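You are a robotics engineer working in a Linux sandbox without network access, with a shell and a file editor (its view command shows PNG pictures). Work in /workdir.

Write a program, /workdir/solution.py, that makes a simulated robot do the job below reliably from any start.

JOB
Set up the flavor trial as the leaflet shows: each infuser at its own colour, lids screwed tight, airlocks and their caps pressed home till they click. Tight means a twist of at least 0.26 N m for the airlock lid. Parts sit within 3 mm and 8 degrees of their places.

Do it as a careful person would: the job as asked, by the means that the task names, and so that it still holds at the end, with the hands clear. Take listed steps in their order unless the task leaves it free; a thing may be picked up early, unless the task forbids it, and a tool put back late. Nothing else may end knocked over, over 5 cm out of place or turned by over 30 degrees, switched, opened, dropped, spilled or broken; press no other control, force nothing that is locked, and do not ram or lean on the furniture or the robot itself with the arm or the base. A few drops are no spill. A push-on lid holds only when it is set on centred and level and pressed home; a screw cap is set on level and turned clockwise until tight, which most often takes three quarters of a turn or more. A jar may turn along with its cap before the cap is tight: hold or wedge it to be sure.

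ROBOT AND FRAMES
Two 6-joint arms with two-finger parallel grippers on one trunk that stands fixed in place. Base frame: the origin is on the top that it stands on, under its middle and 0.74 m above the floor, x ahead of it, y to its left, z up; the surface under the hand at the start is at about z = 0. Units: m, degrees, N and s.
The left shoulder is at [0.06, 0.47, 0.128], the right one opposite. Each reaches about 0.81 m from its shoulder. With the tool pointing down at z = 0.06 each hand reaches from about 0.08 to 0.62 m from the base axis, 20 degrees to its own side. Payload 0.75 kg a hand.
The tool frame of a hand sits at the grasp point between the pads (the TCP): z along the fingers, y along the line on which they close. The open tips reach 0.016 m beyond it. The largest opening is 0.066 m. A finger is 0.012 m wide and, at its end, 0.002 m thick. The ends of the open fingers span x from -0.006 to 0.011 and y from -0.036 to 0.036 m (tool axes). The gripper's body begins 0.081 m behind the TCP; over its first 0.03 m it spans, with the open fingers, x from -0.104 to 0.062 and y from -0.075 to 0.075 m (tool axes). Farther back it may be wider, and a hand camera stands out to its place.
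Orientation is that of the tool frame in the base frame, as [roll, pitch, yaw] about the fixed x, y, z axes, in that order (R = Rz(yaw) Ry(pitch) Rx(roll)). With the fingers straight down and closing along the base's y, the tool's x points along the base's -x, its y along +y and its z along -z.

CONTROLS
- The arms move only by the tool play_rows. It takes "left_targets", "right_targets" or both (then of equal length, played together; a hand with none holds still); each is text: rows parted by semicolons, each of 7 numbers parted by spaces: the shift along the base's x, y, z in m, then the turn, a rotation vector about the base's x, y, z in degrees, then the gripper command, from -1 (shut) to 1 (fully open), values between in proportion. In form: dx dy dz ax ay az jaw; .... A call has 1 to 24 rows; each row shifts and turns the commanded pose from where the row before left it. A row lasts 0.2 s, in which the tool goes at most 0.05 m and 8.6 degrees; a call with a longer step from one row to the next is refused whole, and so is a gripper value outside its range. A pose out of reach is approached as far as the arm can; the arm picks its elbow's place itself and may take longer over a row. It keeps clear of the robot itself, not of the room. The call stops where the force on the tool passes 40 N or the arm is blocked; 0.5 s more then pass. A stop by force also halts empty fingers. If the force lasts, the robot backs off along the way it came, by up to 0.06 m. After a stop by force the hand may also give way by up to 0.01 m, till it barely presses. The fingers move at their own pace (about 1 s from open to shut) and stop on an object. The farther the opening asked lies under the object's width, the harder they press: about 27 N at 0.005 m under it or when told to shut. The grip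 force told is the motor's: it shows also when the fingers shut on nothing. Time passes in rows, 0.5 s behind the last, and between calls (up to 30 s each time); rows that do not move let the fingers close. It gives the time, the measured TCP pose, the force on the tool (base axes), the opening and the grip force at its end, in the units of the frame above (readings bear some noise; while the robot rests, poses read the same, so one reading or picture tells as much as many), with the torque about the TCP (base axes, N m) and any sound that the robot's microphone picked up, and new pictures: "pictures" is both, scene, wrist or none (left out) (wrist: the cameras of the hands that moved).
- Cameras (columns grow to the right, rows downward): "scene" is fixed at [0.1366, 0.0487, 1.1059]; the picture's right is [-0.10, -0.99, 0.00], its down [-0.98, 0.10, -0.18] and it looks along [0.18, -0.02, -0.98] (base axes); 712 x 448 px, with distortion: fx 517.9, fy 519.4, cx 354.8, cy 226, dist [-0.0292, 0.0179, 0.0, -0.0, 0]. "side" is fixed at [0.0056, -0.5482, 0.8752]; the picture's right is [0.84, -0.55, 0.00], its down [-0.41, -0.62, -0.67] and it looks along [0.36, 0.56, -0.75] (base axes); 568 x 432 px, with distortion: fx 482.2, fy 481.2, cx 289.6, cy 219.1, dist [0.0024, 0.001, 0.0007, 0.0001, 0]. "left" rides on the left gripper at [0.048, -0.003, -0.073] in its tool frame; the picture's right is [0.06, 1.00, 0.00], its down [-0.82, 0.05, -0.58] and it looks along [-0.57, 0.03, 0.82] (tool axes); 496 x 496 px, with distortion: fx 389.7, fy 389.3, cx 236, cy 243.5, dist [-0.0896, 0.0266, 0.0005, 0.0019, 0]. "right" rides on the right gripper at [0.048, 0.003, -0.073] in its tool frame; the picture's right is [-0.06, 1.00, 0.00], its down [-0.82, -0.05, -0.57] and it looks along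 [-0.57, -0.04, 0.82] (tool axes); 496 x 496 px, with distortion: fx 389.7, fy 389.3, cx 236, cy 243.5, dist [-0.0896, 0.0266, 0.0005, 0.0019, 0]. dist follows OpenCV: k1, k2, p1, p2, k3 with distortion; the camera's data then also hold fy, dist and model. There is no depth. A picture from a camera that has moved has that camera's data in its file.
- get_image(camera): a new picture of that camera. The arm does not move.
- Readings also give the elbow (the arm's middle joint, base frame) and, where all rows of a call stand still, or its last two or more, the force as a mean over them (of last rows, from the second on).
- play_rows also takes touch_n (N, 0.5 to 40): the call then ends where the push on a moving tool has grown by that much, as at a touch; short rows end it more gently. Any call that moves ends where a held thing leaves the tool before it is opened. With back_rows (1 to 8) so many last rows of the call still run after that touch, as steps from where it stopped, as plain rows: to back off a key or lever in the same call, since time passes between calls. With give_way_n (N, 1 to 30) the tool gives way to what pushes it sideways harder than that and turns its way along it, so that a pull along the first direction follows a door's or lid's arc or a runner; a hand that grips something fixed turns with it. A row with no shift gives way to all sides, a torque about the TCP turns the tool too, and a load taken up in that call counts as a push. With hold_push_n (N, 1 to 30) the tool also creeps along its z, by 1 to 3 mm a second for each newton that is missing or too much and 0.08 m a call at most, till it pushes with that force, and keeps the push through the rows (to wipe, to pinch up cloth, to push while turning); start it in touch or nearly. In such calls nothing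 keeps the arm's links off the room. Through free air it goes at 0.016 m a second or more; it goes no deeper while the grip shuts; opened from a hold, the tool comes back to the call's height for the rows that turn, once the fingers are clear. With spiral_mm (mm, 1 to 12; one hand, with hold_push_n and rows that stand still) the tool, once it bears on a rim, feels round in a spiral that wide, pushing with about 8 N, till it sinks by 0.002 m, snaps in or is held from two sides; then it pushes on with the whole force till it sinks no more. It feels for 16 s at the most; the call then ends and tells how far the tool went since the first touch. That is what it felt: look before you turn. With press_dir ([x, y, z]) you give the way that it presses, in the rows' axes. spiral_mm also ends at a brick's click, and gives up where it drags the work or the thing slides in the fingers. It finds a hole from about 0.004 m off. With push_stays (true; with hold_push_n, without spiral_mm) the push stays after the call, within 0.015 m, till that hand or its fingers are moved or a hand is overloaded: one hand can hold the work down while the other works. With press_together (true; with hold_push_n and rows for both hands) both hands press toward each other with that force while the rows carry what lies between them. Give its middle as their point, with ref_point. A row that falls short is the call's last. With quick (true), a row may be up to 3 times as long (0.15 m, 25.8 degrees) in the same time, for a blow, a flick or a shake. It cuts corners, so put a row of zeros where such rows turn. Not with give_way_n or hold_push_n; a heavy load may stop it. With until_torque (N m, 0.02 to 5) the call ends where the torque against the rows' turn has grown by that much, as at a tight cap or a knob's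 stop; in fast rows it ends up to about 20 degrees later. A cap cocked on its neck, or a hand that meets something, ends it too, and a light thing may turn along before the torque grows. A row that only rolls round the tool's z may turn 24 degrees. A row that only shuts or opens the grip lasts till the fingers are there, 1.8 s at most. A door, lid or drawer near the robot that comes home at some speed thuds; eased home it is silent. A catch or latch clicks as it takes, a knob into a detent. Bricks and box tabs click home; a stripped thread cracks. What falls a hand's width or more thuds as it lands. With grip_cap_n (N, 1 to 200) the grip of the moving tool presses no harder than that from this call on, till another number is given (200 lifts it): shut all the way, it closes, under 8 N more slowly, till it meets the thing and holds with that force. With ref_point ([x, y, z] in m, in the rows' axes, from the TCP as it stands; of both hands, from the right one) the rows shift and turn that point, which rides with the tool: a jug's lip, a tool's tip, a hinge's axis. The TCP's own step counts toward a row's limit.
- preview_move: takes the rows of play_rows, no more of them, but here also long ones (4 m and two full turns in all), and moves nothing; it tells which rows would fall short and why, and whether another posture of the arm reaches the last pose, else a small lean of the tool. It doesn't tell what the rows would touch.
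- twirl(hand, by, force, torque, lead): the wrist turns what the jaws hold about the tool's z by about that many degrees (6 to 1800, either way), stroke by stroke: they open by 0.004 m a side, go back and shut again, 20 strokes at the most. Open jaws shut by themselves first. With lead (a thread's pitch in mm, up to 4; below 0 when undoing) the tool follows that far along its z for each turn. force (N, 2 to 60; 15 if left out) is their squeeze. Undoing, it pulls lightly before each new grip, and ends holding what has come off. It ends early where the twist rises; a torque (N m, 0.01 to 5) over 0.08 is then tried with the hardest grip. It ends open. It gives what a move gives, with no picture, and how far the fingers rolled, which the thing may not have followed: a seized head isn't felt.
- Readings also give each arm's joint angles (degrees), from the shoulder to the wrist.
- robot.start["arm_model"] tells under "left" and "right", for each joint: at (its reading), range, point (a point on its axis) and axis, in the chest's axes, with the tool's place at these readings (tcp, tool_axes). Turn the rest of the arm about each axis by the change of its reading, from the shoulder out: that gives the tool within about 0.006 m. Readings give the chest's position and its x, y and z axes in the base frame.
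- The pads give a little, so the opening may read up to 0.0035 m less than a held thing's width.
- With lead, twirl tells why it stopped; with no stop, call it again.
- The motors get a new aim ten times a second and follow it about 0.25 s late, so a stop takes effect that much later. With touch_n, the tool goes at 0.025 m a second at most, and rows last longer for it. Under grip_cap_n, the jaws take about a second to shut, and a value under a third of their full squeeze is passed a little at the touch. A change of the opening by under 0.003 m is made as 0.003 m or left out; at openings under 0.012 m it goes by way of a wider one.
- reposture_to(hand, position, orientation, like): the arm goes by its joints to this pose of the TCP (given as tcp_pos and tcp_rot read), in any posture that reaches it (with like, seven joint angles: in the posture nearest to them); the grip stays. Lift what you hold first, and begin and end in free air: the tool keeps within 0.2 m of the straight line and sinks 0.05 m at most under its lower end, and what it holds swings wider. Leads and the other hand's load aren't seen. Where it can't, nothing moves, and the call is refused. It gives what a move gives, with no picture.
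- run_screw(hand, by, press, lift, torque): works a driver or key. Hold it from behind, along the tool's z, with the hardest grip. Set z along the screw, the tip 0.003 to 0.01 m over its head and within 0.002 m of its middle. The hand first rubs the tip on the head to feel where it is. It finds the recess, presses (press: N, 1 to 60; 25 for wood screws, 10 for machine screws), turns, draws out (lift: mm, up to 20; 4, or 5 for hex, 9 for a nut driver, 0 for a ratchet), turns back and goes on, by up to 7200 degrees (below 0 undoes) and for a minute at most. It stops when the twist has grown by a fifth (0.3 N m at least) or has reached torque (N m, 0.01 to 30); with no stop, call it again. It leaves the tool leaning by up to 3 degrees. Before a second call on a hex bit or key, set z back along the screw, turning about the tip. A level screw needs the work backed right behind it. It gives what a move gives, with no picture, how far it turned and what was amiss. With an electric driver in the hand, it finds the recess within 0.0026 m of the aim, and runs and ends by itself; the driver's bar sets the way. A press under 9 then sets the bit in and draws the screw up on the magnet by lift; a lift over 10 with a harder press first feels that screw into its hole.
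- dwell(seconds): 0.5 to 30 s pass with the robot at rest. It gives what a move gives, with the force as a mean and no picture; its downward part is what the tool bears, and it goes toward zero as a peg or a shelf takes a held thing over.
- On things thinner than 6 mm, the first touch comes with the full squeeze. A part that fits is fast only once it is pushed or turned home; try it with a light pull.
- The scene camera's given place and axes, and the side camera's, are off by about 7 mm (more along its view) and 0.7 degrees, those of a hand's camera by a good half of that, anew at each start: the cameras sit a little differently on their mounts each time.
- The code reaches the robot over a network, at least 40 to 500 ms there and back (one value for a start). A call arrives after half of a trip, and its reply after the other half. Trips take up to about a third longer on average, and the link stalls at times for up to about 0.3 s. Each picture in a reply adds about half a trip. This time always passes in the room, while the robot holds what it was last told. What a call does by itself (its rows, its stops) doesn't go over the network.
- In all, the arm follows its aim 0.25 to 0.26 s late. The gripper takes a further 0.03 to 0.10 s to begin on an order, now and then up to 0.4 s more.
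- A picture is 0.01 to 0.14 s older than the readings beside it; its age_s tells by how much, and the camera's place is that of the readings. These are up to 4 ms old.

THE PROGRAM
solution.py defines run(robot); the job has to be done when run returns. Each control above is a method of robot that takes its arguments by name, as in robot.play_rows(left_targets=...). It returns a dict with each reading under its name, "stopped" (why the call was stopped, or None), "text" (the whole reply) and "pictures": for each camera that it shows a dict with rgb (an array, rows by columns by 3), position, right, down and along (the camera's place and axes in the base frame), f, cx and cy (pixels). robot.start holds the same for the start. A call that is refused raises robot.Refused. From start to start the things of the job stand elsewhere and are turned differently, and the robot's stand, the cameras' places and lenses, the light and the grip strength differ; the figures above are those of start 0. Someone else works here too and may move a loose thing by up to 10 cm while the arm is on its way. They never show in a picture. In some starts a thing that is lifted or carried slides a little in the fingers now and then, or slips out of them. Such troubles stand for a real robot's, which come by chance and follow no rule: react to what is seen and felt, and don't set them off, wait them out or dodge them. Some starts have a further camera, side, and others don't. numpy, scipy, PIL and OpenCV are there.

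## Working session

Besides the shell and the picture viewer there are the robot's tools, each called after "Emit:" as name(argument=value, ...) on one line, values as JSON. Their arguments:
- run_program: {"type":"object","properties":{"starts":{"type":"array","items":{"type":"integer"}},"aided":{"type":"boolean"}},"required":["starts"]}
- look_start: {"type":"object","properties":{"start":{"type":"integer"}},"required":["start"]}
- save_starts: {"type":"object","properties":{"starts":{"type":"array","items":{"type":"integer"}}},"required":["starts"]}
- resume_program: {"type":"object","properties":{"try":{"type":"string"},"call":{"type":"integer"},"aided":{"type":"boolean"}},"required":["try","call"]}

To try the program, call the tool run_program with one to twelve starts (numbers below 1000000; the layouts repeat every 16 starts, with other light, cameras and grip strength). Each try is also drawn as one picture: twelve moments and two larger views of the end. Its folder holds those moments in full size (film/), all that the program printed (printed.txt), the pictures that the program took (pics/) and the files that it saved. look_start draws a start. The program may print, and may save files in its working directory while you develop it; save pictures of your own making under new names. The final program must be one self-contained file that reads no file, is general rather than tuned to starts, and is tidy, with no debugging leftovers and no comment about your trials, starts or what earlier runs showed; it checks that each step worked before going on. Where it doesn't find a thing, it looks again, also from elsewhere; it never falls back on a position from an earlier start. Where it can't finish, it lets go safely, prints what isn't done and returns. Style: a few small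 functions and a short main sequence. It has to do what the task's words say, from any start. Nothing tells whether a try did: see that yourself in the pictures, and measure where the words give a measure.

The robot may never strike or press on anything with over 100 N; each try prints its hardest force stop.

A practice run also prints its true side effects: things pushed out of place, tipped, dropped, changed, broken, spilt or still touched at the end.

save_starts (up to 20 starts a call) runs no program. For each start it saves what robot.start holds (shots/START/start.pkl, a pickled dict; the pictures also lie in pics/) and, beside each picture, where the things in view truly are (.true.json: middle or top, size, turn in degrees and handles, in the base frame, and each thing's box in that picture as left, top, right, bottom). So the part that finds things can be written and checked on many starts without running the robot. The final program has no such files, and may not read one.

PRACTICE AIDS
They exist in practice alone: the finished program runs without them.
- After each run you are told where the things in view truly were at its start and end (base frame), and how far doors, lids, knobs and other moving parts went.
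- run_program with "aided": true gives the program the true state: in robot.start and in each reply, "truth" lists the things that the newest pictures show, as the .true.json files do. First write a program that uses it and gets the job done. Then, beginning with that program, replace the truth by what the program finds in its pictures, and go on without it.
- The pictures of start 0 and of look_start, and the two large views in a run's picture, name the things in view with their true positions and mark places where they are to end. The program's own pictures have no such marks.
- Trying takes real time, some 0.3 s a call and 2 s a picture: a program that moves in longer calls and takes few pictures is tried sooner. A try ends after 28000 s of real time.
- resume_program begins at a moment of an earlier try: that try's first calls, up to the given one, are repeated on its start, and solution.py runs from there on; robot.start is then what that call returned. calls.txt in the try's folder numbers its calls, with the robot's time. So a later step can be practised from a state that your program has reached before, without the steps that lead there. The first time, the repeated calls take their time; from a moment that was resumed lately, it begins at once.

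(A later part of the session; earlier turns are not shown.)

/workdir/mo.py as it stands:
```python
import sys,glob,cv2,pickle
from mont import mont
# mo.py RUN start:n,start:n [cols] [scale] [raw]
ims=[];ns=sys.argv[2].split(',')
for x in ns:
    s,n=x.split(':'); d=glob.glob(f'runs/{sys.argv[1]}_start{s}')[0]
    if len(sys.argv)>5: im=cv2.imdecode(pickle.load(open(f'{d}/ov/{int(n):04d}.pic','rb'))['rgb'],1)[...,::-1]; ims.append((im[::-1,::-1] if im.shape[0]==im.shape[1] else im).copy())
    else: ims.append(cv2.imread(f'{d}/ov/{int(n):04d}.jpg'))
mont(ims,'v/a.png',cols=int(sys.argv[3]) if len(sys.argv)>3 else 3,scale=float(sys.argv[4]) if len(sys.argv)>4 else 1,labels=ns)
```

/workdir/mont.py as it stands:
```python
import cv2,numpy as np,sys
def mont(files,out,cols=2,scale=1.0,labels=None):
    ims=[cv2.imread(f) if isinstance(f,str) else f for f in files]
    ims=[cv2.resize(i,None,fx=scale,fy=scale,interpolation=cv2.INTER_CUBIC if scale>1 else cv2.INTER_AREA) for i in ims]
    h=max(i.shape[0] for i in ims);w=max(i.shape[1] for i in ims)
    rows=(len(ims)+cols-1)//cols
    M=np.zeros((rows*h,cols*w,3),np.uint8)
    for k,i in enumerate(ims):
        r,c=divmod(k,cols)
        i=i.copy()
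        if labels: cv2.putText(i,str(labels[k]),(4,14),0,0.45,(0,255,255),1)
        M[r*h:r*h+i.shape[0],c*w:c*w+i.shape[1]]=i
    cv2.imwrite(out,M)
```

```bash
cd /workdir && ls && wc -l src/* && cat src/33_bench.py
```

```text
__pycache__
build.sh
cl.sh
dev
dl.sh
ff.sh
jc.py
mo.py
mont.py
old
ov.py
pics
pm.py
runs
shots
solution.py
src
start0
v
  101 src/00_head.py
  194 src/10_arm.py
   42 src/15_shapes.py
  117 src/17_parts.py
  117 src/20_sight.py
  103 src/30_survey.py
  222 src/33_bench.py
   70 src/35_calib.py
  132 src/45_plan.py
  310 src/50_skills.py
   92 src/90_main.py
 1500 total
# ---------------------------------------------------------------- the bench

class Bench:
    """What is known of the table: the things of the job, and all else that the arms must keep clear of."""

    def __init__(self, robot):
        self.robot, self.arms = robot, [Arm(robot, "left"), Arm(robot, "right")]
        self.holder, self.rack, self.thermometer = Thing(HOLDER, "edges"), Thing(RACK, "brown"), Thing(THERMOMETER, "white")
        looks = {LID: ["white"] * 3, INFUSER: FLAVOURS, CAP: ["red"] * 3, BODY: ["white"] * 3, BELL: ["blue"] * 3, JAR: ["thin line"] * 3}
        self.parts = [Thing(kind, look) for kind in looks for look in looks[kind]] + [self.thermometer]
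        self.camera_error, self.clutter, self.bare, self.tags, self.tried = np.eye(4), None, None, None, []

    def things(self):
        held = [arm.held for arm in self.arms]
        return [thing for thing in [self.holder, self.rack, *self.parts] if thing.pose is not None and thing not in held]

    def stack(self, slot):
        return [part for part in self.parts if part.slot == slot and slot is not None]

    def place(self, kind, slot):
        return shift(*apply(self.holder.pose, [*SLOTS[slot], kind.seat]))

    def foresee(self, kind):
        """The bench as it will be when the parts of a kind are due."""
        later, earlier = copy(self), ORDER[:ORDER.index(kind)]
        later.parts = [part for part in self.parts if part.kind not in earlier]
        later.parts += [Thing(each, "", self.place(each, slot), slot) for each in earlier for slot in range(WELL)]
        return later

    def overview(self):
        """The picture of the fixed camera, with the arms out of the way."""
        for arm in self.arms:
            self.park(arm)
        view = View(self.robot.get_image(camera="scene")["pictures"]["scene"])
        view.pose = self.camera_error @ view.pose
        return view

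    def survey(self):
        """Finds the holder, the rack and the loose parts with the fixed camera."""
        view = whole = self.overview()
        seen = from_above(view, 0)[1]
        for block in (self.holder, self.rack):
            if block.pose is None:
                block.pose = fit(view, block.kind.edges, spot(view, block)[1], spread(4, 4, 0.1, 0.01, 0.01, 2)).pose
            self.tags = self.tags or read_tags(view, block.pose)
            view = view.without([block], 3)
        for part in self.parts:
            if part.kind in FOOTPRINTS:
                part.likeness, part.pose = spot(view, part)
                view = view.without([part], 2)
        self.bare = whole.without([part for part in self.parts if part.pose is not None])
        clutter = clutter_in(from_above(view, 0)[0], ~seen)
        inward, outward = (cv2.distanceTransform(np.uint8(area), cv2.DIST_L2, 5) for area in (clutter & seen, 1 - clutter))
        self.clutter = CELL * (inward - outward)

    def lookouts(self):
        """Pictures to search in, with what is known blanked out, each with an earlier one to compare it with, if there is one."""
        view = self.overview()
        yield view.without([part for part in self.things() if part in self.parts], 3), self.bare
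        yield view.without(self.things(), 3), None
        for x, y in product((0.25, 0.45), (0, 0.27, -0.27)):
            yield self.glance(np.array([x, y, 0])).without(self.things(), 3), None

    def search(self, part):
        """Finds a part that has gone missing, whichever way up it is."""
        for view, before in self.lookouts():
            tried = [old.middle()[:2, 3] for old in self.tried if old.kind is part.kind]
            doubt = (self.clutter >= 0) + sum(0.5 * (norm(TABLE[..., :2] - at) < 0.025) for at in tried)
            spots = [spot(view, part, fallen, before, doubt) for fallen in {part.kind not in FOOTPRINTS, True}]
            for likeness, pose in sorted(spots, key=lambda found: -found[0]):
                if likeness > 0.25:
                    self.tried.append(replace(part, pose=pose))
                    if self.inspect(part, pose, tumbled=before is not None):
                        return
        self.tried.clear()
        raise Mishap(f"the {part.kind.name} is not found")

    def check_holder(self):
        """Finds the holder anew if it has been moved."""
        holder, seated, view = self.holder, [part for part in self.parts if part.slot is not None], self.overview()
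        fits = [refit(view.without(seated), HOLDER, holder.pose, reach) for reach in (3, 12)] + [refit(view, HOLDER, spot(view, holder)[1], 4)]
        found = max(fits, key=lambda f: f.match)
        if found.match > HOLDER.least and (apart(found.pose, holder.pose) > 0.003 or angle_between(found.pose, holder.pose) > DEG):
            moved = on_table(found.pose) @ inv(holder.pose)
            for thing in (holder, *seated):
                thing.pose = moved @ thing.pose

    def solids(self, ignore=()):
        """The obstacles as upright boxes with round corners: from the base frame to theirs, then half sizes and corner radius."""
        solids = [(thing.middle(), *thing.kind.half, thing.kind.height / 2, thing.kind.radius) for thing in self.things() if thing not in ignore]
        solids += [(shift(-0.01), 0, 0, 1.0, 0.035), (shift(), 0.04, 0.04, 0.03, 0.005)]
        if self.thermometer.pose is None and not any(arm.held is self.thermometer for arm in self.arms):
            solids.append((self.rack.pose, *RACK.half, 0.135, 0))
        return inv([s[0] for s in solids]), np.array([s[1:] for s in solids])

    def room(self, balls, solids, floor=0.0):
        """The least distance from any of the balls to an obstacle or the floor. An overlap counts more the deeper under a top it is."""
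        (points, radii), (frames, sizes) = balls, solids
        beyond = abs(apply(frames, points)) - sizes[:, None, :3]
        gaps = box_distance(box_distance(beyond[..., 0], beyond[..., 1]) - sizes[:, None, 3], beyond[..., 2]) - radii
        gaps *= 1 + (gaps < 0) * np.maximum(-beyond[..., 2], 0) / 0.03
        inward = cv2.remap(self.clutter, np.float32((points[None, :, 1::-1] - TABLE[0, 0, 1::-1]) / CELL), None, cv2.INTER_LINEAR,
                           borderMode=cv2.BORDER_REPLICATE)[0]
        z = points[:, 2]
        clutter = np.max([-inward, (z - 0.05 - 2 * inward) / np.sqrt(5), z - 0.3], 0)
        return min(gaps.min(), (np.minimum(clutter, z - floor) - radii).min())

    def park(self, arm):
        if not arm.parked:
            outward = -arm.sign * np.pi / 4
            up = arm.raised(arm.pose, 0.3)
            rest = shift(*arm.shoulder[:2]) @ spin(outward) @ shift(0.26, 0, 0.33) @ leaning(0)
            arm.play(arm.line(up) + arm.swing(arm.joints(rest), arm.joints(up)))
            arm.anchor()
            arm.parked = True

    def travel(self, arm, goal):
        """Brings the tool to a pose: up, across at the lowest level that keeps clear, and down."""
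        self.park(self.arms[arm is self.arms[0]])
        load = None if arm.held is None else apply(inv(arm.grasp), arm.held.kind.outline())
        solids, above, ways = self.solids(), shift(z=0.015) @ goal, []
        for level in np.arange(0.04, 0.35, 0.025):
            up, over = arm.raised(arm.pose, level), arm.raised(above, level)
            across = arm.swing(arm.joints(over), arm.joints(up))
            room = min(self.room(arm.balls(arm.forward(q), arm.opening, load), solids) for q in [arm.joints(up), *across])
            ways.append((room - 0.02 * level, arm.line(up) + across + arm.line(arm.raised(above, 0), start=over)))
            if room > 0.025:
                break
        arm.go(max(ways, key=lambda way: way[0])[1])
        arm.aim = arm.q
        arm.go(arm.line(goal))

    def glance(self, point, distance=0.33, along=UP):
        """A wide view of a point on the table, from the hand and the side that have it easiest, and best along a given line."""
        solids, options = self.solids(), []
        for arm, turn, farther in product(self.arms, DEG * np.array([0, -45, 45, -90, 90, 180]), (0, 0.07)):
            heading, far = bearing(point - arm.shoulder) + turn, distance + farther
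            wanted = shift(*point[:2], 0.82 * far) @ spin(heading) @ shift(0.048 - 0.57 * far) @ leaning(0)
            pose = arm.raised(wanted, 0)
            cost = work_cost(self, arm, [pose], WIDEST, solids) + abs(turn) + 3 * abs(pose[:3, 1] @ along)
            options.append((cost + 50 * (apart(pose, wanted) + farther), arm, pose))
        _, arm, pose = min(options, key=lambda option: option[0])
        arm.opening = WIDEST
        self.travel(arm, pose)
        return arm.view()

    def find_thermometer(self):
        """It stands in one end of the rack, unless it has fallen."""
        view = self.glance(self.rack.pose[:3, 3])
        self.refine(view, [self.rack])
        found = max((fit(view, THERMOMETER.edges, shift(*apply(self.rack.pose, [x, 0, 0.003])), spread(3, 3, 1.5, 1, 1, 0.1))
                     for x in (-0.0895, 0.0895)), key=lambda f: f.match)
        self.thermometer.pose = found.pose if found.match > 0.7 * THERMOMETER.least else None

    def refine(self, view, things):
        """Betters the poses of things that happen to be in plain sight."""
        for thing in things:
            if view.lay(thing.kind.edges((inv(thing.pose) @ view.pose)[:3, 3]), thing.pose)[2].mean() > 0.4:
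                found = refit(view, thing.kind, thing.pose, 4, draws=1500)
                if found.match > thing.kind.least + 0.15 and found.seen > 0.4:
                    thing.pose = found.pose

    def inspect(self, part, pose, tumbled=False):
        """Finds out from above which way a part lies: if it has tumbled, also on or against other things. Tells whether it is there."""
        kind, part.pose = part.kind, pose
        at = shift(*part.middle()[:2, 3]) @ spin(bearing(pose[:3, 2]))
        view = self.glance(at[:3, 3], 0.12 + 1.2 * max(kind.height, 2 * kind.radius), pose[:3, 2] * (kind.height < 2 * kind.radius))
        clear = view.without([other for other in self.parts if other is not part and other.pose is not None], 1)
        for tilts, fitter, reach in [(kind.tilts, refit, 10)] + [(range(0, 181, 30), fit_tipped, 12)] * tumbled:
            fits = [(shape, fitter(clear, shape, guess, reach)) for shape, guess in ways_to_lie(kind, at, tilts)]
            shape, best = max(fits, key=lambda pair: pair[1].evidence(kind.least))
            if (found := refit(view, shape, best.pose, 2)).match >= shape.least:
                break
        return self.accept(view, part, found, shape.least)

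    def examine(self, view, part, reach, either_way=False):
        """Measures a loose part from close by. Tells whether it is there. A jar on its side shows only faint edges."""
        shape = replace(JAR, least=0.25) if part.kind is JAR and askew(part.pose) else CLOSE_UP.get(part.kind, part.kind)
        found = refit(view, shape, part.pose, reach)
        if found.match < shape.least and (tipped := fit_tipped(view, shape, part.pose)).match > shape.least + 0.1:
            found = tipped
        if either_way and not shape.glass:
            other = refit(view, shape, shape.turned_over(found.pose), reach)
            found = other if other.evidence(0.7 * shape.least) > 1.1 * abs(found.evidence(0.7 * shape.least)) else found
        return self.accept(view, part, found, shape.least)

    def accept(self, view, part, found, least):
        """Takes a fit as the part's pose if it is good enough, and measures the neighbours too."""
        if found.match < least or found.seen < 0.4:
            part.slot = part.pose = None
            return False
        part.pose = found.pose
        loose = [thing for thing in self.things() if thing not in (part, self.holder) and thing.slot is None]
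        self.refine(view.without([part]), [thing for thing in loose if apart(thing.middle(), part.middle()) < 0.09 + thing.kind.half[0]])
        return True


def box_distance(a, b):
    return np.hypot(np.maximum(a, 0), np.maximum(b, 0)) + np.minimum(np.maximum(a, b), 0)


def refit(view, kind, pose, reach, draws=4000):
    """Fits a thing that rests on something, within about reach mm of a pose."""
    if kind in (HOLDER, RACK):
        sigma = spread(reach, reach, 1.5, 0.1, 0.1, reach / 4)
    else:
        sigma = spread(reach, reach, 2, 0.3, 0.3, 0.01) if abs(pose[2, 2]) > 0.9 else spread(2, reach, reach, reach, 3, 0.01)
    return fit(view, kind.edges, pose, sigma, UP * kind.height / 2, draws)


def fit_tipped(view, kind, pose, reach=4):
    """Fits a part that may be raised or propped up on one side."""
    return fit(view, kind.edges, shift(z=reach * MM) @ pose, spread(reach, reach, reach, 10, 10, 0.01), UP * kind.height / 2)


def ways_to_lie(kind, at, tilts):
    """The poses of a part at a place, at these tilts and all turns, each with the shape to look for."""
    for tilt in tilts:
        shape = FALLEN_JAR if kind is JAR and tilt % 180 else replace(kind, least=max(kind.least, 0.36))
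        yield from ((shape, resting(kind, at @ spin(turn * DEG), tilt)) for turn in range(0, 360, 30 if tilt % 180 else 360))
```

```bash
cd /workdir && cat src/90_main.py
```

```text
# ---------------------------------------------------------------- the job

def prepare(bench):
    """Learns where the things and the hands are."""
    bench.survey()
    calibrate(bench)
    bench.rack.pose = None
    bench.survey()


def locate(bench, part):
    """Has a closer look at a part where the fixed camera leaves a doubt."""
    if part.kind is THERMOMETER:
        bench.find_thermometer()
    elif part.pose is not None and (part.kind is BODY or part.likeness < 0.55):
        bench.inspect(part, part.pose)
    if part.pose is None:
        bench.search(part)


def clear_away(bench, part):
    """Moves a part aside if it would be hard to get at once the stacks have grown beside it."""
    if part.pose is None:
        bench.search(part)
    later = plan(bench.foresee(part.kind), part, 1).cost
    if later > 12 and later > (move := plan(bench, part, None)).cost + 1:
        carry(bench, move)


def advance(bench, kind):
    """Does the next thing that is left to do for the parts of a kind."""
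    parts = [part for part in bench.parts if part.kind is kind and not part.done]
    for part in parts:
        if part.slot is not None:
            return carry(bench, plan(bench, part, part.slot)) if askew(part.pose) else FASTENINGS[kind](bench, part)
        if part.pose is None:
            locate(bench, part)
    if parts:
        carry(bench, next_move(bench, kind))


def free_hands(bench):
    """Puts down what the hands hold after a mishap, and draws them back. The thermometer hardly stands, so its hole is tried first."""
    for arm in bench.arms:
        part = arm.held
        if part and part.slot is None and holding(arm):
            if part.kind is THERMOMETER and part.stops < 2:
                part.stops += 1
                put_in(bench, arm, WELL)
            else:
                set_down(bench, arm)
        elif part:
            if part.slot is None:
                part.pose = None
            let_go(arm)
        elif not arm.parked:
            arm.relax()
            arm.play(arm.line(arm.pose @ shift(z=-0.03)))


def persist(step, bench, *details):
    """Does a step, again and again till it works. Gives up when too much has gone wrong."""
    for attempt in range(8):
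        try:
            if attempt:
                free_hands(bench)
                bench.check_holder()
            return step(bench, *details)
        except (Mishap, bench.robot.Refused) as mishap:
            print("Trying again:", mishap)
    raise Mishap("too much went wrong")


def run(robot):
    bench = Bench(robot)
    try:
        persist(prepare, bench)
        for part in bench.parts[::-1]:
            persist(locate, bench, part)
        for part in bench.parts:
            if part.kind in (LID, BODY, BELL, CAP):
                persist(clear_away, bench, part)
        for kind in ORDER:
            while not all(part.done for part in bench.parts if part.kind is kind):
                persist(advance, bench, kind)
        print("The flavor trial is set up.")
    except Mishap:
        with suppress(Mishap):
            persist(free_hands, bench)
        print("Not done:", ", ".join(part.kind.name for part in bench.parts if not part.done))
    for arm in bench.arms:
        bench.park(arm)
```

```bash
cd /workdir && grep -n -i -E "search|inspect|examine|Trying|mishap" runs/061_start263/dev.txt | tail -70 | cut -c1-220; python3 mo.py 061 263:778,263:781 2 1
```

```text
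340:[608]   fit examine lid 0.68/1.00 moved [0.6 0.5 0.3] tilt 0.2
341:[608]   fit examine lid 0.42/1.00 moved [ 0.  -0.1 -4.9] tilt 179.8
387:[691]   fit examine body 0.08/1.00 moved [ -6.1 -11.8   3.1] tilt 88.1
388:[691]   fit examine body 0.08/1.00 moved [-2.5  0.2 -1.4] tilt 83.6
389:[691] !!! MISHAP the airlock body is not where it was
400:[701]   fit inspect body 0.45/1.00 moved [-0.4 -0.   0.6] tilt 89.9
403:[704]   fit examine body 0.15/1.00 moved [ 6.3 14.3 -0.7] tilt 91.2 | err [19.8 22.8 -1.4] tilt 91
404:[704]   fit examine body 0.13/1.00 moved [0.  3.6 4.2] tilt 99.6 | err [13.5 12.1  7.6] tilt 91
405:[704] !!! MISHAP the airlock body is not where it was
416:[714]   fit inspect body 0.45/1.00 moved [-0.  -0.  -0.2] tilt 91.1 | err [ 1.4 -6.1 -0.8] tilt 91
419:[718]   fit examine body 0.44/1.00 moved [1.  4.6 1.3] tilt 89.7 | err [-1.  -1.4  0.8] tilt 90
420:[722]   fit examine body 0.49/1.00 moved [-0.2  0.2  0.5] tilt 89.8 | err [-1.3 -1.2  1.2] tilt 90
421:[722]   fit examine body 0.38/1.00 moved [ 0.9 -0.4  0.4] tilt 90.9 | err [ 21.5 -13.7   1.7] tilt 90
445:[768]   fit examine body 0.25/1.00 moved [-1.8  1.3  1.6] tilt 89.8
446:[768]   fit examine body 0.25/1.00 moved [-2.   1.2 -2.3] tilt 89.8
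447:[768] !!! MISHAP the airlock body is not where it was
462:[778]   fit inspect body 0.52/1.00 moved [-0.1  0.1  0.2] tilt 90.2
465:[781]   fit examine body 0.22/1.00 moved [1.2 3.  0.7] tilt 89.3
466:[781]   fit examine body 0.21/1.00 moved [-2.1  1.9 -1.7] tilt 88.2
467:[781] !!! MISHAP the airlock body is not where it was
481:[791]   fit inspect body 0.49/1.00 moved [ 0.1  0.1 -0.1] tilt 92.1
484:[794]   fit examine body 0.22/1.00 moved [0.5 3.3 0.7] tilt 91.6
485:[794]   fit examine body 0.22/1.00 moved [ 0.2  3.2 -3.1] tilt 91.5
486:[794] !!! MISHAP the airlock body is not where it was
501:[804]   fit inspect body 0.52/1.00 moved [-0.1  0.   0.3] tilt 90.2
504:[807]   fit examine body 0.22/1.00 moved [1.3 2.7 0.6] tilt 89.0
505:[807]   fit examine body 0.22/1.00 moved [-1.8  2.1 -2. ] tilt 89.7
506:[807] !!! MISHAP the airlock body is not where it was
520:[817]   fit inspect body 0.51/1.00 moved [-0.   0.1  0.2] tilt 91.5
523:[820]   fit examine body 0.22/1.00 moved [-1.9  2.6  1.1] tilt 90.0
524:[820]   fit examine body 0.22/1.00 moved [-2.8  2.3 -2.5] tilt 89.7
525:[820] !!! MISHAP the airlock body is not where it was
536:[830]   fit inspect body 0.46/1.00 moved [-0.1  0.1  0.3] tilt 90.2
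539:[833]   fit examine body 0.24/1.00 moved [-1.9  2.   0.9] tilt 89.7
540:[833]   fit examine body 0.24/1.00 moved [-2.   1.9 -3. ] tilt 89.8
541:[833] !!! MISHAP the airlock body is not where it was
558:[856]   fit inspect body 0.41/1.00 moved [-0.2  0.4  0.2] tilt 96.6
561:[863]   fit examine body 0.46/1.00 moved [-0.4  1.5  1.1] tilt 90.4 | err [ 0.8 -4.3  2.1] tilt 91
562:[867]   fit examine body 0.44/1.00 moved [-0.2  0.2  0.2] tilt 90.1 | err [ 0.6 -4.1  2.2] tilt 91
563:[867]   fit examine body 0.33/1.00 moved [-0.3  0.9  0.3] tilt 90.3 | err [-7.2 20.7  2.5] tilt 91
586:[900] !!! MISHAP the airlock body is out of reach
595:[910]   fit inspect body 0.38/1.00 moved [-0.   0.   0.1] tilt 90.4
597:[913]   fit examine body 0.23/1.00 moved [-3.2  1.2 -0.5] tilt 88.4
598:[913]   fit examine body 0.23/1.00 moved [-3.2  1.3 -4.4] tilt 88.2
599:[913] !!! MISHAP the airlock body is not where it was
608:[923]   fit inspect body 0.40/1.00 moved [ 0.1 -0.1 -0.3] tilt 89.9
610:[926]   fit examine body 0.47/1.00 moved [-1.8  1.1  3.1] tilt 89.7
611:[931]   fit examine body 0.47/1.00 moved [-0.4 -0.   0.5] tilt 89.7
612:[931]   fit examine body 0.30/1.00 moved [-0.8 -0.4  0.3] tilt 90.9
636:[969]   fit examine bell 0.72/1.00 moved [-5.1  2.3 -0.5] tilt 0.1 | err [-5.1 -1.7 -0.7] tilt 0
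637:[973]   fit examine bell 0.71/1.00 moved [ 0.5 -0.1 -0.4] tilt 0.2 | err [-4.6 -1.8 -1.1] tilt 0
638:[973]   fit examine bell 0.50/1.00 moved [ 0.  -0.1 -0.1] tilt 179.6 | err [-4.5 -1.9 -1.2] tilt 0
651:[1000]   fit examine bell 0.79/1.00 moved [-0.3  0.9  2.2] tilt 0.2 | err [-5.1 -6.1  0.2] tilt 0
652:[1006]   fit examine bell 0.86/1.00 moved [-0.   0.4 -0. ] tilt 0.2 | err [-5.1 -5.6  0.2] tilt 0
653:[1006]   fit examine bell 0.46/1.00 moved [ 0.  0. -0.] tilt 179.8 | err [-5.1 -5.6  0.1] tilt 0
666:[1034]   fit examine bell 0.88/1.00 moved [-7.  -3.8  0.9] tilt 0.0 | err [-8.  -7.8  0.6] tilt 0
667:[1037]   fit examine bell 0.88/1.00 moved [-0.3  0.5 -0.1] tilt 0.0 | err [-8.3 -7.4  0.6] tilt 0
668:[1037]   fit examine bell 0.48/1.00 moved [0. 0. 0.] tilt 180.0 | err [-8.3 -7.4  0.6] tilt 0
681:[1066]   fit examine cap 0.76/1.00 moved [-0.8  1.7  2.8] tilt 0.3
683:[1071]   fit examine cap 0.68/1.00 moved [-0.   0.1 -0.5] tilt 0.3
684:[1071]   fit examine cap 0.39/1.00 moved [-0.6  1.1  2.3] tilt 179.7
706:[1108]   fit examine cap 0.66/1.00 moved [ 2.8 -2.8  1.6] tilt 0.1 | err [ 1.9 -3.8 -0.1] tilt 0
707:[1111]   fit examine cap 0.56/1.00 moved [-0.6  0.7  1.5] tilt 0.1 | err [ 1.4 -3.1  1.4] tilt 0
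708:[1111]   fit examine cap 0.37/1.00 moved [-0.1  0.1 -0.9] tilt 179.8 | err [ 1.2 -3.   0.6] tilt 0
731:[1152]   fit examine cap 0.72/1.00 moved [-1.6 -6.1 -2.1] tilt 0.2
732:[1156]   fit examine cap 0.57/1.00 moved [-0.8  1.1  3.7] tilt 0.2
733:[1156]   fit examine cap 0.40/1.00 moved [-0.4 -0.1 -0.5] tilt 179.8
756:[1192]   fit examine thermometer 0.53/0.99 moved [-0.6  0.1 -1.2] tilt 0.3 | err [-4.  -6.2 -0.4] tilt 0
758:[1195]   fit examine thermometer 0.53/1.00 moved [-0.1 -0.   0.1] tilt 0.2 | err [-4.1 -6.2 -0.2] tilt 0
759:[1195]   fit examine thermometer 0.44/1.00 moved [ 0.8  0.6 -0.9] tilt 179.7 | err [-3.3 -5.6 -1.1] tilt 0
```

```bash
cd /workdir && cat src/50_skills.py
```

```text
# ---------------------------------------------------------------- taking and putting

def pick_up(bench, move):
    """Looks at the part from close by till the plan holds, closes on it and checks the grip. Gives the final plan."""
    part, kind = move.part, move.part.kind
    for replans in (2, 1, 0):
        if (arm := move.arm) is None:
            part.slot = part.pose = None
            raise Mishap(f"the {kind.name} is out of reach")
        arm.opening, seen = move.opening, part.middle()
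        bench.travel(arm, move.take @ shift(z=-STANDOFF))
        if not bench.examine(arm.view(), part, 8):
            raise Mishap(f"the {kind.name} is not where it was")
        if replans:
            move, seen = plan(bench, part, move.slot), part.middle()
        if move.arm is arm and apart(arm.pose, move.take @ shift(z=-STANDOFF)) < 0.015 and angle_between(arm.pose, move.take) < 12 * DEG:
            break
    arm.opening, short = move.opening, shift(z=kind.hold + kind.depth - kind.height - 0.02)
    line_up(arm, move.take @ short, 1.2 * MM)
    if not bench.examine(arm.view(), part, 3, either_way=True) or angle_between(part.pose, seen) > 12 * DEG:
        raise Mishap(f"the {kind.name} does not lie as it seemed")
    take = shift(*(part.middle() - seen)[:3, 3]) @ move.take
    if apart(take, move.take) > 0.003:
        line_up(arm, take @ short, 1.2 * MM)
    reach_in(arm, take)
    arm.grip(0)
    arm.held, arm.grasp, part.slot = part, squared(inv(part.pose) @ arm.pose), None
    check_grip(arm)
    return move


def line_up(arm, pose, within=0.7 * MM):
    """Brings the tool exactly to a pose close by."""
    arm.aim = arm.q
    arm.go(arm.line(shift(z=0.006) @ pose))
    arm.settle(pose, within)


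def reach_in(arm, pose):
    """Brings the open fingers round a part."""
    arm.go(arm.line(pose, 0.01))
    if 0.003 < (inv(arm.pose) @ pose)[2, 3] < 0.008:
        arm.aim = arm.q
        arm.go(arm.line(pose, 0.01))
    if (inv(arm.pose) @ pose)[2, 3] > 0.004:
        arm.blocked()


def untwisted(grasp):
    """The same grasp with the round part turned about its axis so that the fingers close along its y."""
    return spin(np.pi / 2 - bearing(grasp[:3, 1])) @ grasp


def squared(grasp):
    """The grasp that the pads make of it: they bring the part to their middle, with its axis across their line."""
    grasp = untwisted(grasp)
    return shift(grasp[0, 3], 0, grasp[2, 3]) @ pitch(np.arctan2(grasp[0, 2], grasp[2, 2]))


def holding(arm):
    return 1.4 * arm.held.kind.radius < arm.width < 2 * arm.held.kind.radius + 0.002


def check_grip(arm):
    if not holding(arm):
        raise Slip(f"the {arm.held.kind.name} is not between the fingers as it should be")


def see_held(arm, view):
    """Measures how the part lies in the fingers. Tells whether it is seen there."""
    def within(slide, swivel):
        return fit(view, kind.edges, arm.pose @ inv(grasp), spread(slide, 0.7, slide, 0.7, swivel, 0.01), apply(grasp, [PAD, 0, kind.depth]))

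    part, kind, grasp = arm.held, IN_HAND.get(arm.held.kind, arm.held.kind), squared(arm.grasp)
    check_grip(arm)
    found = within(2, 7 if part.kind is BODY else 3)
    if (found.match < kind.least or kind in (JAR, THERMOMETER)) and (slid := within(6, 9)).match > found.match + 0.06:
        found = slid
    seen = found.match > kind.least * (0.6 if kind.glass else 1)
    if seen:
        part.pose, arm.grasp = found.pose, untwisted(inv(found.pose) @ arm.pose)
    return seen


def see_place(bench, view, kind, slot):
    """Measures where a part of this kind has to go: its pose when it is home, or None if that place is not seen."""
    seated = [part for part in bench.parts if part.slot is not None]
    at = np.array([*SLOTS[slot], HOLDER.height])
    found = fit(view.without(seated), HOLDER.edges, bench.holder.pose, spread(3, 3, 1.5, 0.2, 0.2, 0.7), at)
    place = shift(*apply(found.pose, [*SLOTS[slot], kind.seat]))
    if found.match < HOLDER.least or found.seen < 0.05:
        place = bench.place(kind, slot)
        if kind not in GOES_ON:
            return None
    else:
        bench.holder.pose = on_table(found.pose)
    if kind not in GOES_ON:
        return place
    base = next(part for part in bench.stack(slot) if part.kind is GOES_ON[kind])
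    found = see_in_stack(view, base.kind, shift(z=base.kind.seat - kind.seat) @ place, 0.8)
    if found is None:
        return None
    base.pose = found.pose
    return shift(z=kind.seat - kind.entry) @ shift(*apply(found.pose, [0, 0, kind.entry - base.kind.seat]))


def see_in_stack(view, kind, pose, rise):
    """Fits a part of a stack, which may have rocked in its pocket. Gives None if it is not there."""
    shape = IN_STACK.get(kind, kind)
    found = fit(view, shape.edges, pose, spread(1.5, 1.5, rise, 1.5, 1.5, 0.01), UP * (0.03 - kind.seat))
    if kind is BODY and fit(view, CUP.edges, found.pose, spread(0.3, 0.3, 1.2, 0.5, 0.5, 0.01), draws=300).match < CUP.least:
        return None
    return found if found.match > shape.least and found.seen > 0.2 else None


def put_in(bench, arm, slot):
    """Lines the held part up with its place by sight, lowers it into it and lets go."""
    part, kind = arm.held, arm.held.kind
    turn = plan_put(bench, arm, kind, squared(arm.grasp), slot, bench.solids(bench.stack(slot)))[1]
    if turn is None:
        raise Mishap(f"the {kind.name}'s place is out of reach")
    bench.travel(arm, bench.place(kind, slot) @ spin(turn) @ peek_pose(kind, arm.grasp))
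    view = arm.view()
    if not see_held(arm, view):
        raise Mishap(f"the {kind.name} is not seen in the fingers")
    seat = see_place(bench, view.without([part], 5), kind, slot)
    if seat is None:
        arm.blocked(f"the {kind.name}'s place is not seen")
    with suppress(Slip):
        feel_in(arm, seat @ spin(turn))
    part.slot, part.pose = slot, seat
    let_go(arm)
    check_seat(arm.view(), part)
    part.done = arm.clicked or kind not in FASTENINGS


def feel_in(arm, seat):
    """Lowers the held part till it is seen to be in. Where it meets a rim, it hops on along a spiral."""
    kind, first = arm.held.kind, arm.grasp
    for k in range(18):
        if angle_between(arm.grasp, first) > 20 * DEG:
            break
        aside, inside = (0.0005 + 0.009 * kind.hold) * k**0.6, kind.inside + 0.15 * MM * k
        grasp, seated = arm.grasp, seat @ shift(aside * np.cos(2.4 * k), aside * np.sin(2.4 * k)) @ arm.grasp
        lower(arm, seated, kind)
        if see_held(arm, arm.view()) and apply(inv(seat) @ arm.held.pose, ring(2 * kind.radius, kind.seat)[:, :3])[:, 2].max() < inside:
            return
        arm.aim, arm.grasp = arm.q, grasp
        arm.go(arm.line(shift(z=kind.entry + 0.009 - kind.seat) @ seated))
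        see_held(arm, arm.view())
    arm.blocked(f"the {kind.name} does not go in")


def lower(arm, seated, kind):
    """Takes the held part down through the entry of its place in short steps, till it is there or rests on something."""
    def at(height):
        return shift(z=height - kind.seat) @ seated

    arm.clicked, height, free_lag = False, kind.entry + 0.005, np.inf
    line_up(arm, at(height))
    while True:
        lag = (arm.pose - at(height))[2, 3]
        free_lag = np.clip(lag, 0, free_lag)
        if height + lag < kind.release + 0.001 or lag > free_lag + 0.004:
            return
        height -= 0.0035
        arm.go(arm.line(at(height), 0.003))


def let_go(arm):
    """Eases off, opens and draws back along the fingers."""
    part, arm.held = arm.held, None
    arm.relax()
    arm.grip(opening_for(part.kind))
    if part.kind is LID and part.slot is not None:
        come_off_lid(arm)
    arm.go(arm.line(arm.pose @ shift(z=-STANDOFF)))


def come_off_lid(arm):
    """A lid may cling to one of the open pads and would be lifted with it. Sliding the fingers down a little frees it."""
    aside = 0
    for _ in range(4):
        arm.go(arm.line(shift(z=-0.003) @ arm.forward(arm.aim) @ shift(y=aside / 2)))
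        found = fit(arm.view(), LID.edges, shift(z=0.003) @ arm.pose @ inv(squared(arm.grasp)), spread(2, 2.5, 3, 2, 2, 0.01))
        aside = apply(inv(arm.pose) @ found.pose, UP * LID.hold)[1]
        if abs(aside) < 0.0033:
            break


def check_seat(view, part):
    """Makes sure that a part is in its place and stands straight there."""
    kind, seat = part.kind, part.pose
    found = see_in_stack(view, kind, *((shift(z=0.003) @ seat, 3) if kind is LID else (seat, 1.2)))
    tipped = fit_tipped(view, CLOSE_UP.get(kind, kind), seat)
    if tipped.match > 0.15 + (found.match if found else kind.least) and (askew(tipped.pose) or not found):
        found = tipped
    if found is None:
        part.slot = part.pose = None
        raise Mishap(f"the {kind.name} did not stay in its place")
    part.pose = found.pose
    if askew(part.pose):
        raise Mishap(f"the {kind.name} sits askew")


def set_down(bench, arm):
    """Puts the held part on the table."""
    part, rest = arm.held, plan_stop(bench, arm)
    bench.travel(arm, shift(z=0.025) @ rest @ arm.grasp)
    see_held(arm, arm.view())
    line_up(arm, shift(z=0.01) @ rest @ arm.grasp, 0.002)
    arm.go(arm.line(shift(z=-0.001) @ rest @ arm.grasp, 0.004))
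    part.pose, part.stops = rest, part.stops + 1
    let_go(arm)


def carry(bench, move):
    move = pick_up(bench, move)
    if move.direct:
        put_in(bench, move.arm, move.slot)
    else:
        set_down(bench, move.arm)


# ---------------------------------------------------------------- screwing and pressing

TIGHT = 0.3    # N m beyond the friction of wrist and thread; the job asks for 0.26


def stand_over(bench, part, grasps, opening, roll=None):
    """Brings a hand over a part of a stack and looks at it. Gives the arm, the easiest grasp and the part's pose, taken as upright."""
    solids, place, options = bench.solids(bench.stack(part.slot)), bench.place(part.kind, part.slot), []
    for arm, grasp in product(bench.arms, grasps):
        cost, turn = best_turn(bench, arm, lambda t: [place @ spin(t) @ grasp], opening, solids)
        if turn is not None:
            options.append((cost + 10 * arm.span(place @ spin(turn) @ grasp) + 100 * (1 + grasp[2, 2]), turn, arm, grasp))
    if not options:
        raise Mishap(f"the {part.kind.name} is out of reach")
    _, turn, arm, grasp = min(options, key=lambda option: option[0])
    if roll is not None:
        turn += arm.sign * arm.inverse(place @ spin(turn) @ grasp)[5] - roll
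    arm.opening = max(opening, 0.05)
    bench.travel(arm, arm.raised(place @ spin(turn) @ grasp, place[2, 3] + part.kind.height + 0.04))
    part.pose = place
    check_seat(arm.view(), part)
    return arm, grasp, shift(*apply(part.pose, UP * grasp[2, 3])) @ shift(z=-grasp[2, 3]) @ spin(turn)


def screw_down(bench, lid):
    """Runs the lid down its thread in long strokes. To tighten it, the jar is leant till it wedges in its pocket."""
    running = []
    for finishing in (False, False, True, False, True):
        arm, grasp, pose = stand_over(bench, lid, [shift(z=0.018) @ leaning(0)], WIDEST, -155 * DEG)
        line_up(arm, shift(z=0.02) @ pose @ grasp, 1.2 * MM)
        reach_in(arm, pose @ grasp)
        arm.grip(0, 200 if finishing else 20)
        arm.held, arm.grasp = lid, grasp
        check_grip(arm)
        if finishing:
            lid.done = tighten(arm, pose, bench.holder.pose[:3, 1], np.median(running[:5])) > TIGHT
        else:
            running += [twist(arm, pose, 61 * DEG) for _ in range(5)]
        let_go(arm)
        if lid.done:
            return
    raise Mishap("the lid does not get tight")


def tighten(arm, centre, axis, friction):
    """Leans the stack about an axis, step by step, while turning its lid, and sets it upright again. Gives the largest twist."""
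    most = 0
    for lean in np.arange(4.5, 9.1, 0.75) * DEG:
        most = max(most, twist(arm, centre, 7 * DEG, lean * axis) - friction)
        if most > 1.3 * TIGHT:
            break
    twist(arm, centre, 7 * DEG)
    return most


def twist(arm, centre, angle, lean=np.zeros(3)):
    """Turns the held lid clockwise, bearing on it lightly, with its stack leant by a rotation vector. Gives the wrist's torque."""
    upright = shift(*centre[:2, 3], arm.pose[2, 3]) @ leaning(bearing(-arm.forward(arm.aim)[:3, 0]) - angle)
    q = arm.inverse(motion(np.r_[0, 0, 0, lean], np.r_[centre[:2, 3], 0.02]) @ upright) + arm.leaning_on(5 * -UP)
    arm.go([np.r_[q[:5], roll] for roll in np.linspace(arm.aim[5], q[5], int(angle / (6.5 * DEG)) + 2)[1:]])
    return -arm.pose[:3, 2] @ arm.reply[arm.name + "_moment"]


def press_home(bench, part):
    """Presses straight down, harder and harder, till the part snaps in. A body is pressed on the tube in its mouth."""
    opening, sunk = (0.0, 0.006) if part.kind is BODY else (0.012, 0)
    tips = [shift(z=part.kind.height - sunk) @ leaning(0, tilt * DEG) @ shift(-PAD, 0, -0.015) for tilt in (0, -8, 8)]
    arm, grasp, pose = stand_over(bench, part, tips, opening)
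    arm.grip(opening)
    arm.clicked = False
    line_up(arm, shift(z=sunk + 0.005) @ pose @ grasp)
    arm.go(arm.line(shift(z=0.001) @ pose @ grasp, 0.004))
    for force in range(8, 50, 5):
        rise = (arm.pose - pose @ grasp)[2, 3]
        if rise < -0.006 or arm.play([arm.inverse(shift(z=rise) @ pose @ grasp) + arm.leaning_on(force * -UP)] * 2) or arm.clicked:
            break
    part.done = arm.clicked
    arm.relax()
    arm.go(arm.line(shift(z=sunk + 0.02) @ arm.pose))
    if not part.done:
        raise Mishap(f"the {part.kind.name} did not click")


FASTENINGS = {LID: screw_down, BODY: press_home, CAP: press_home}
```

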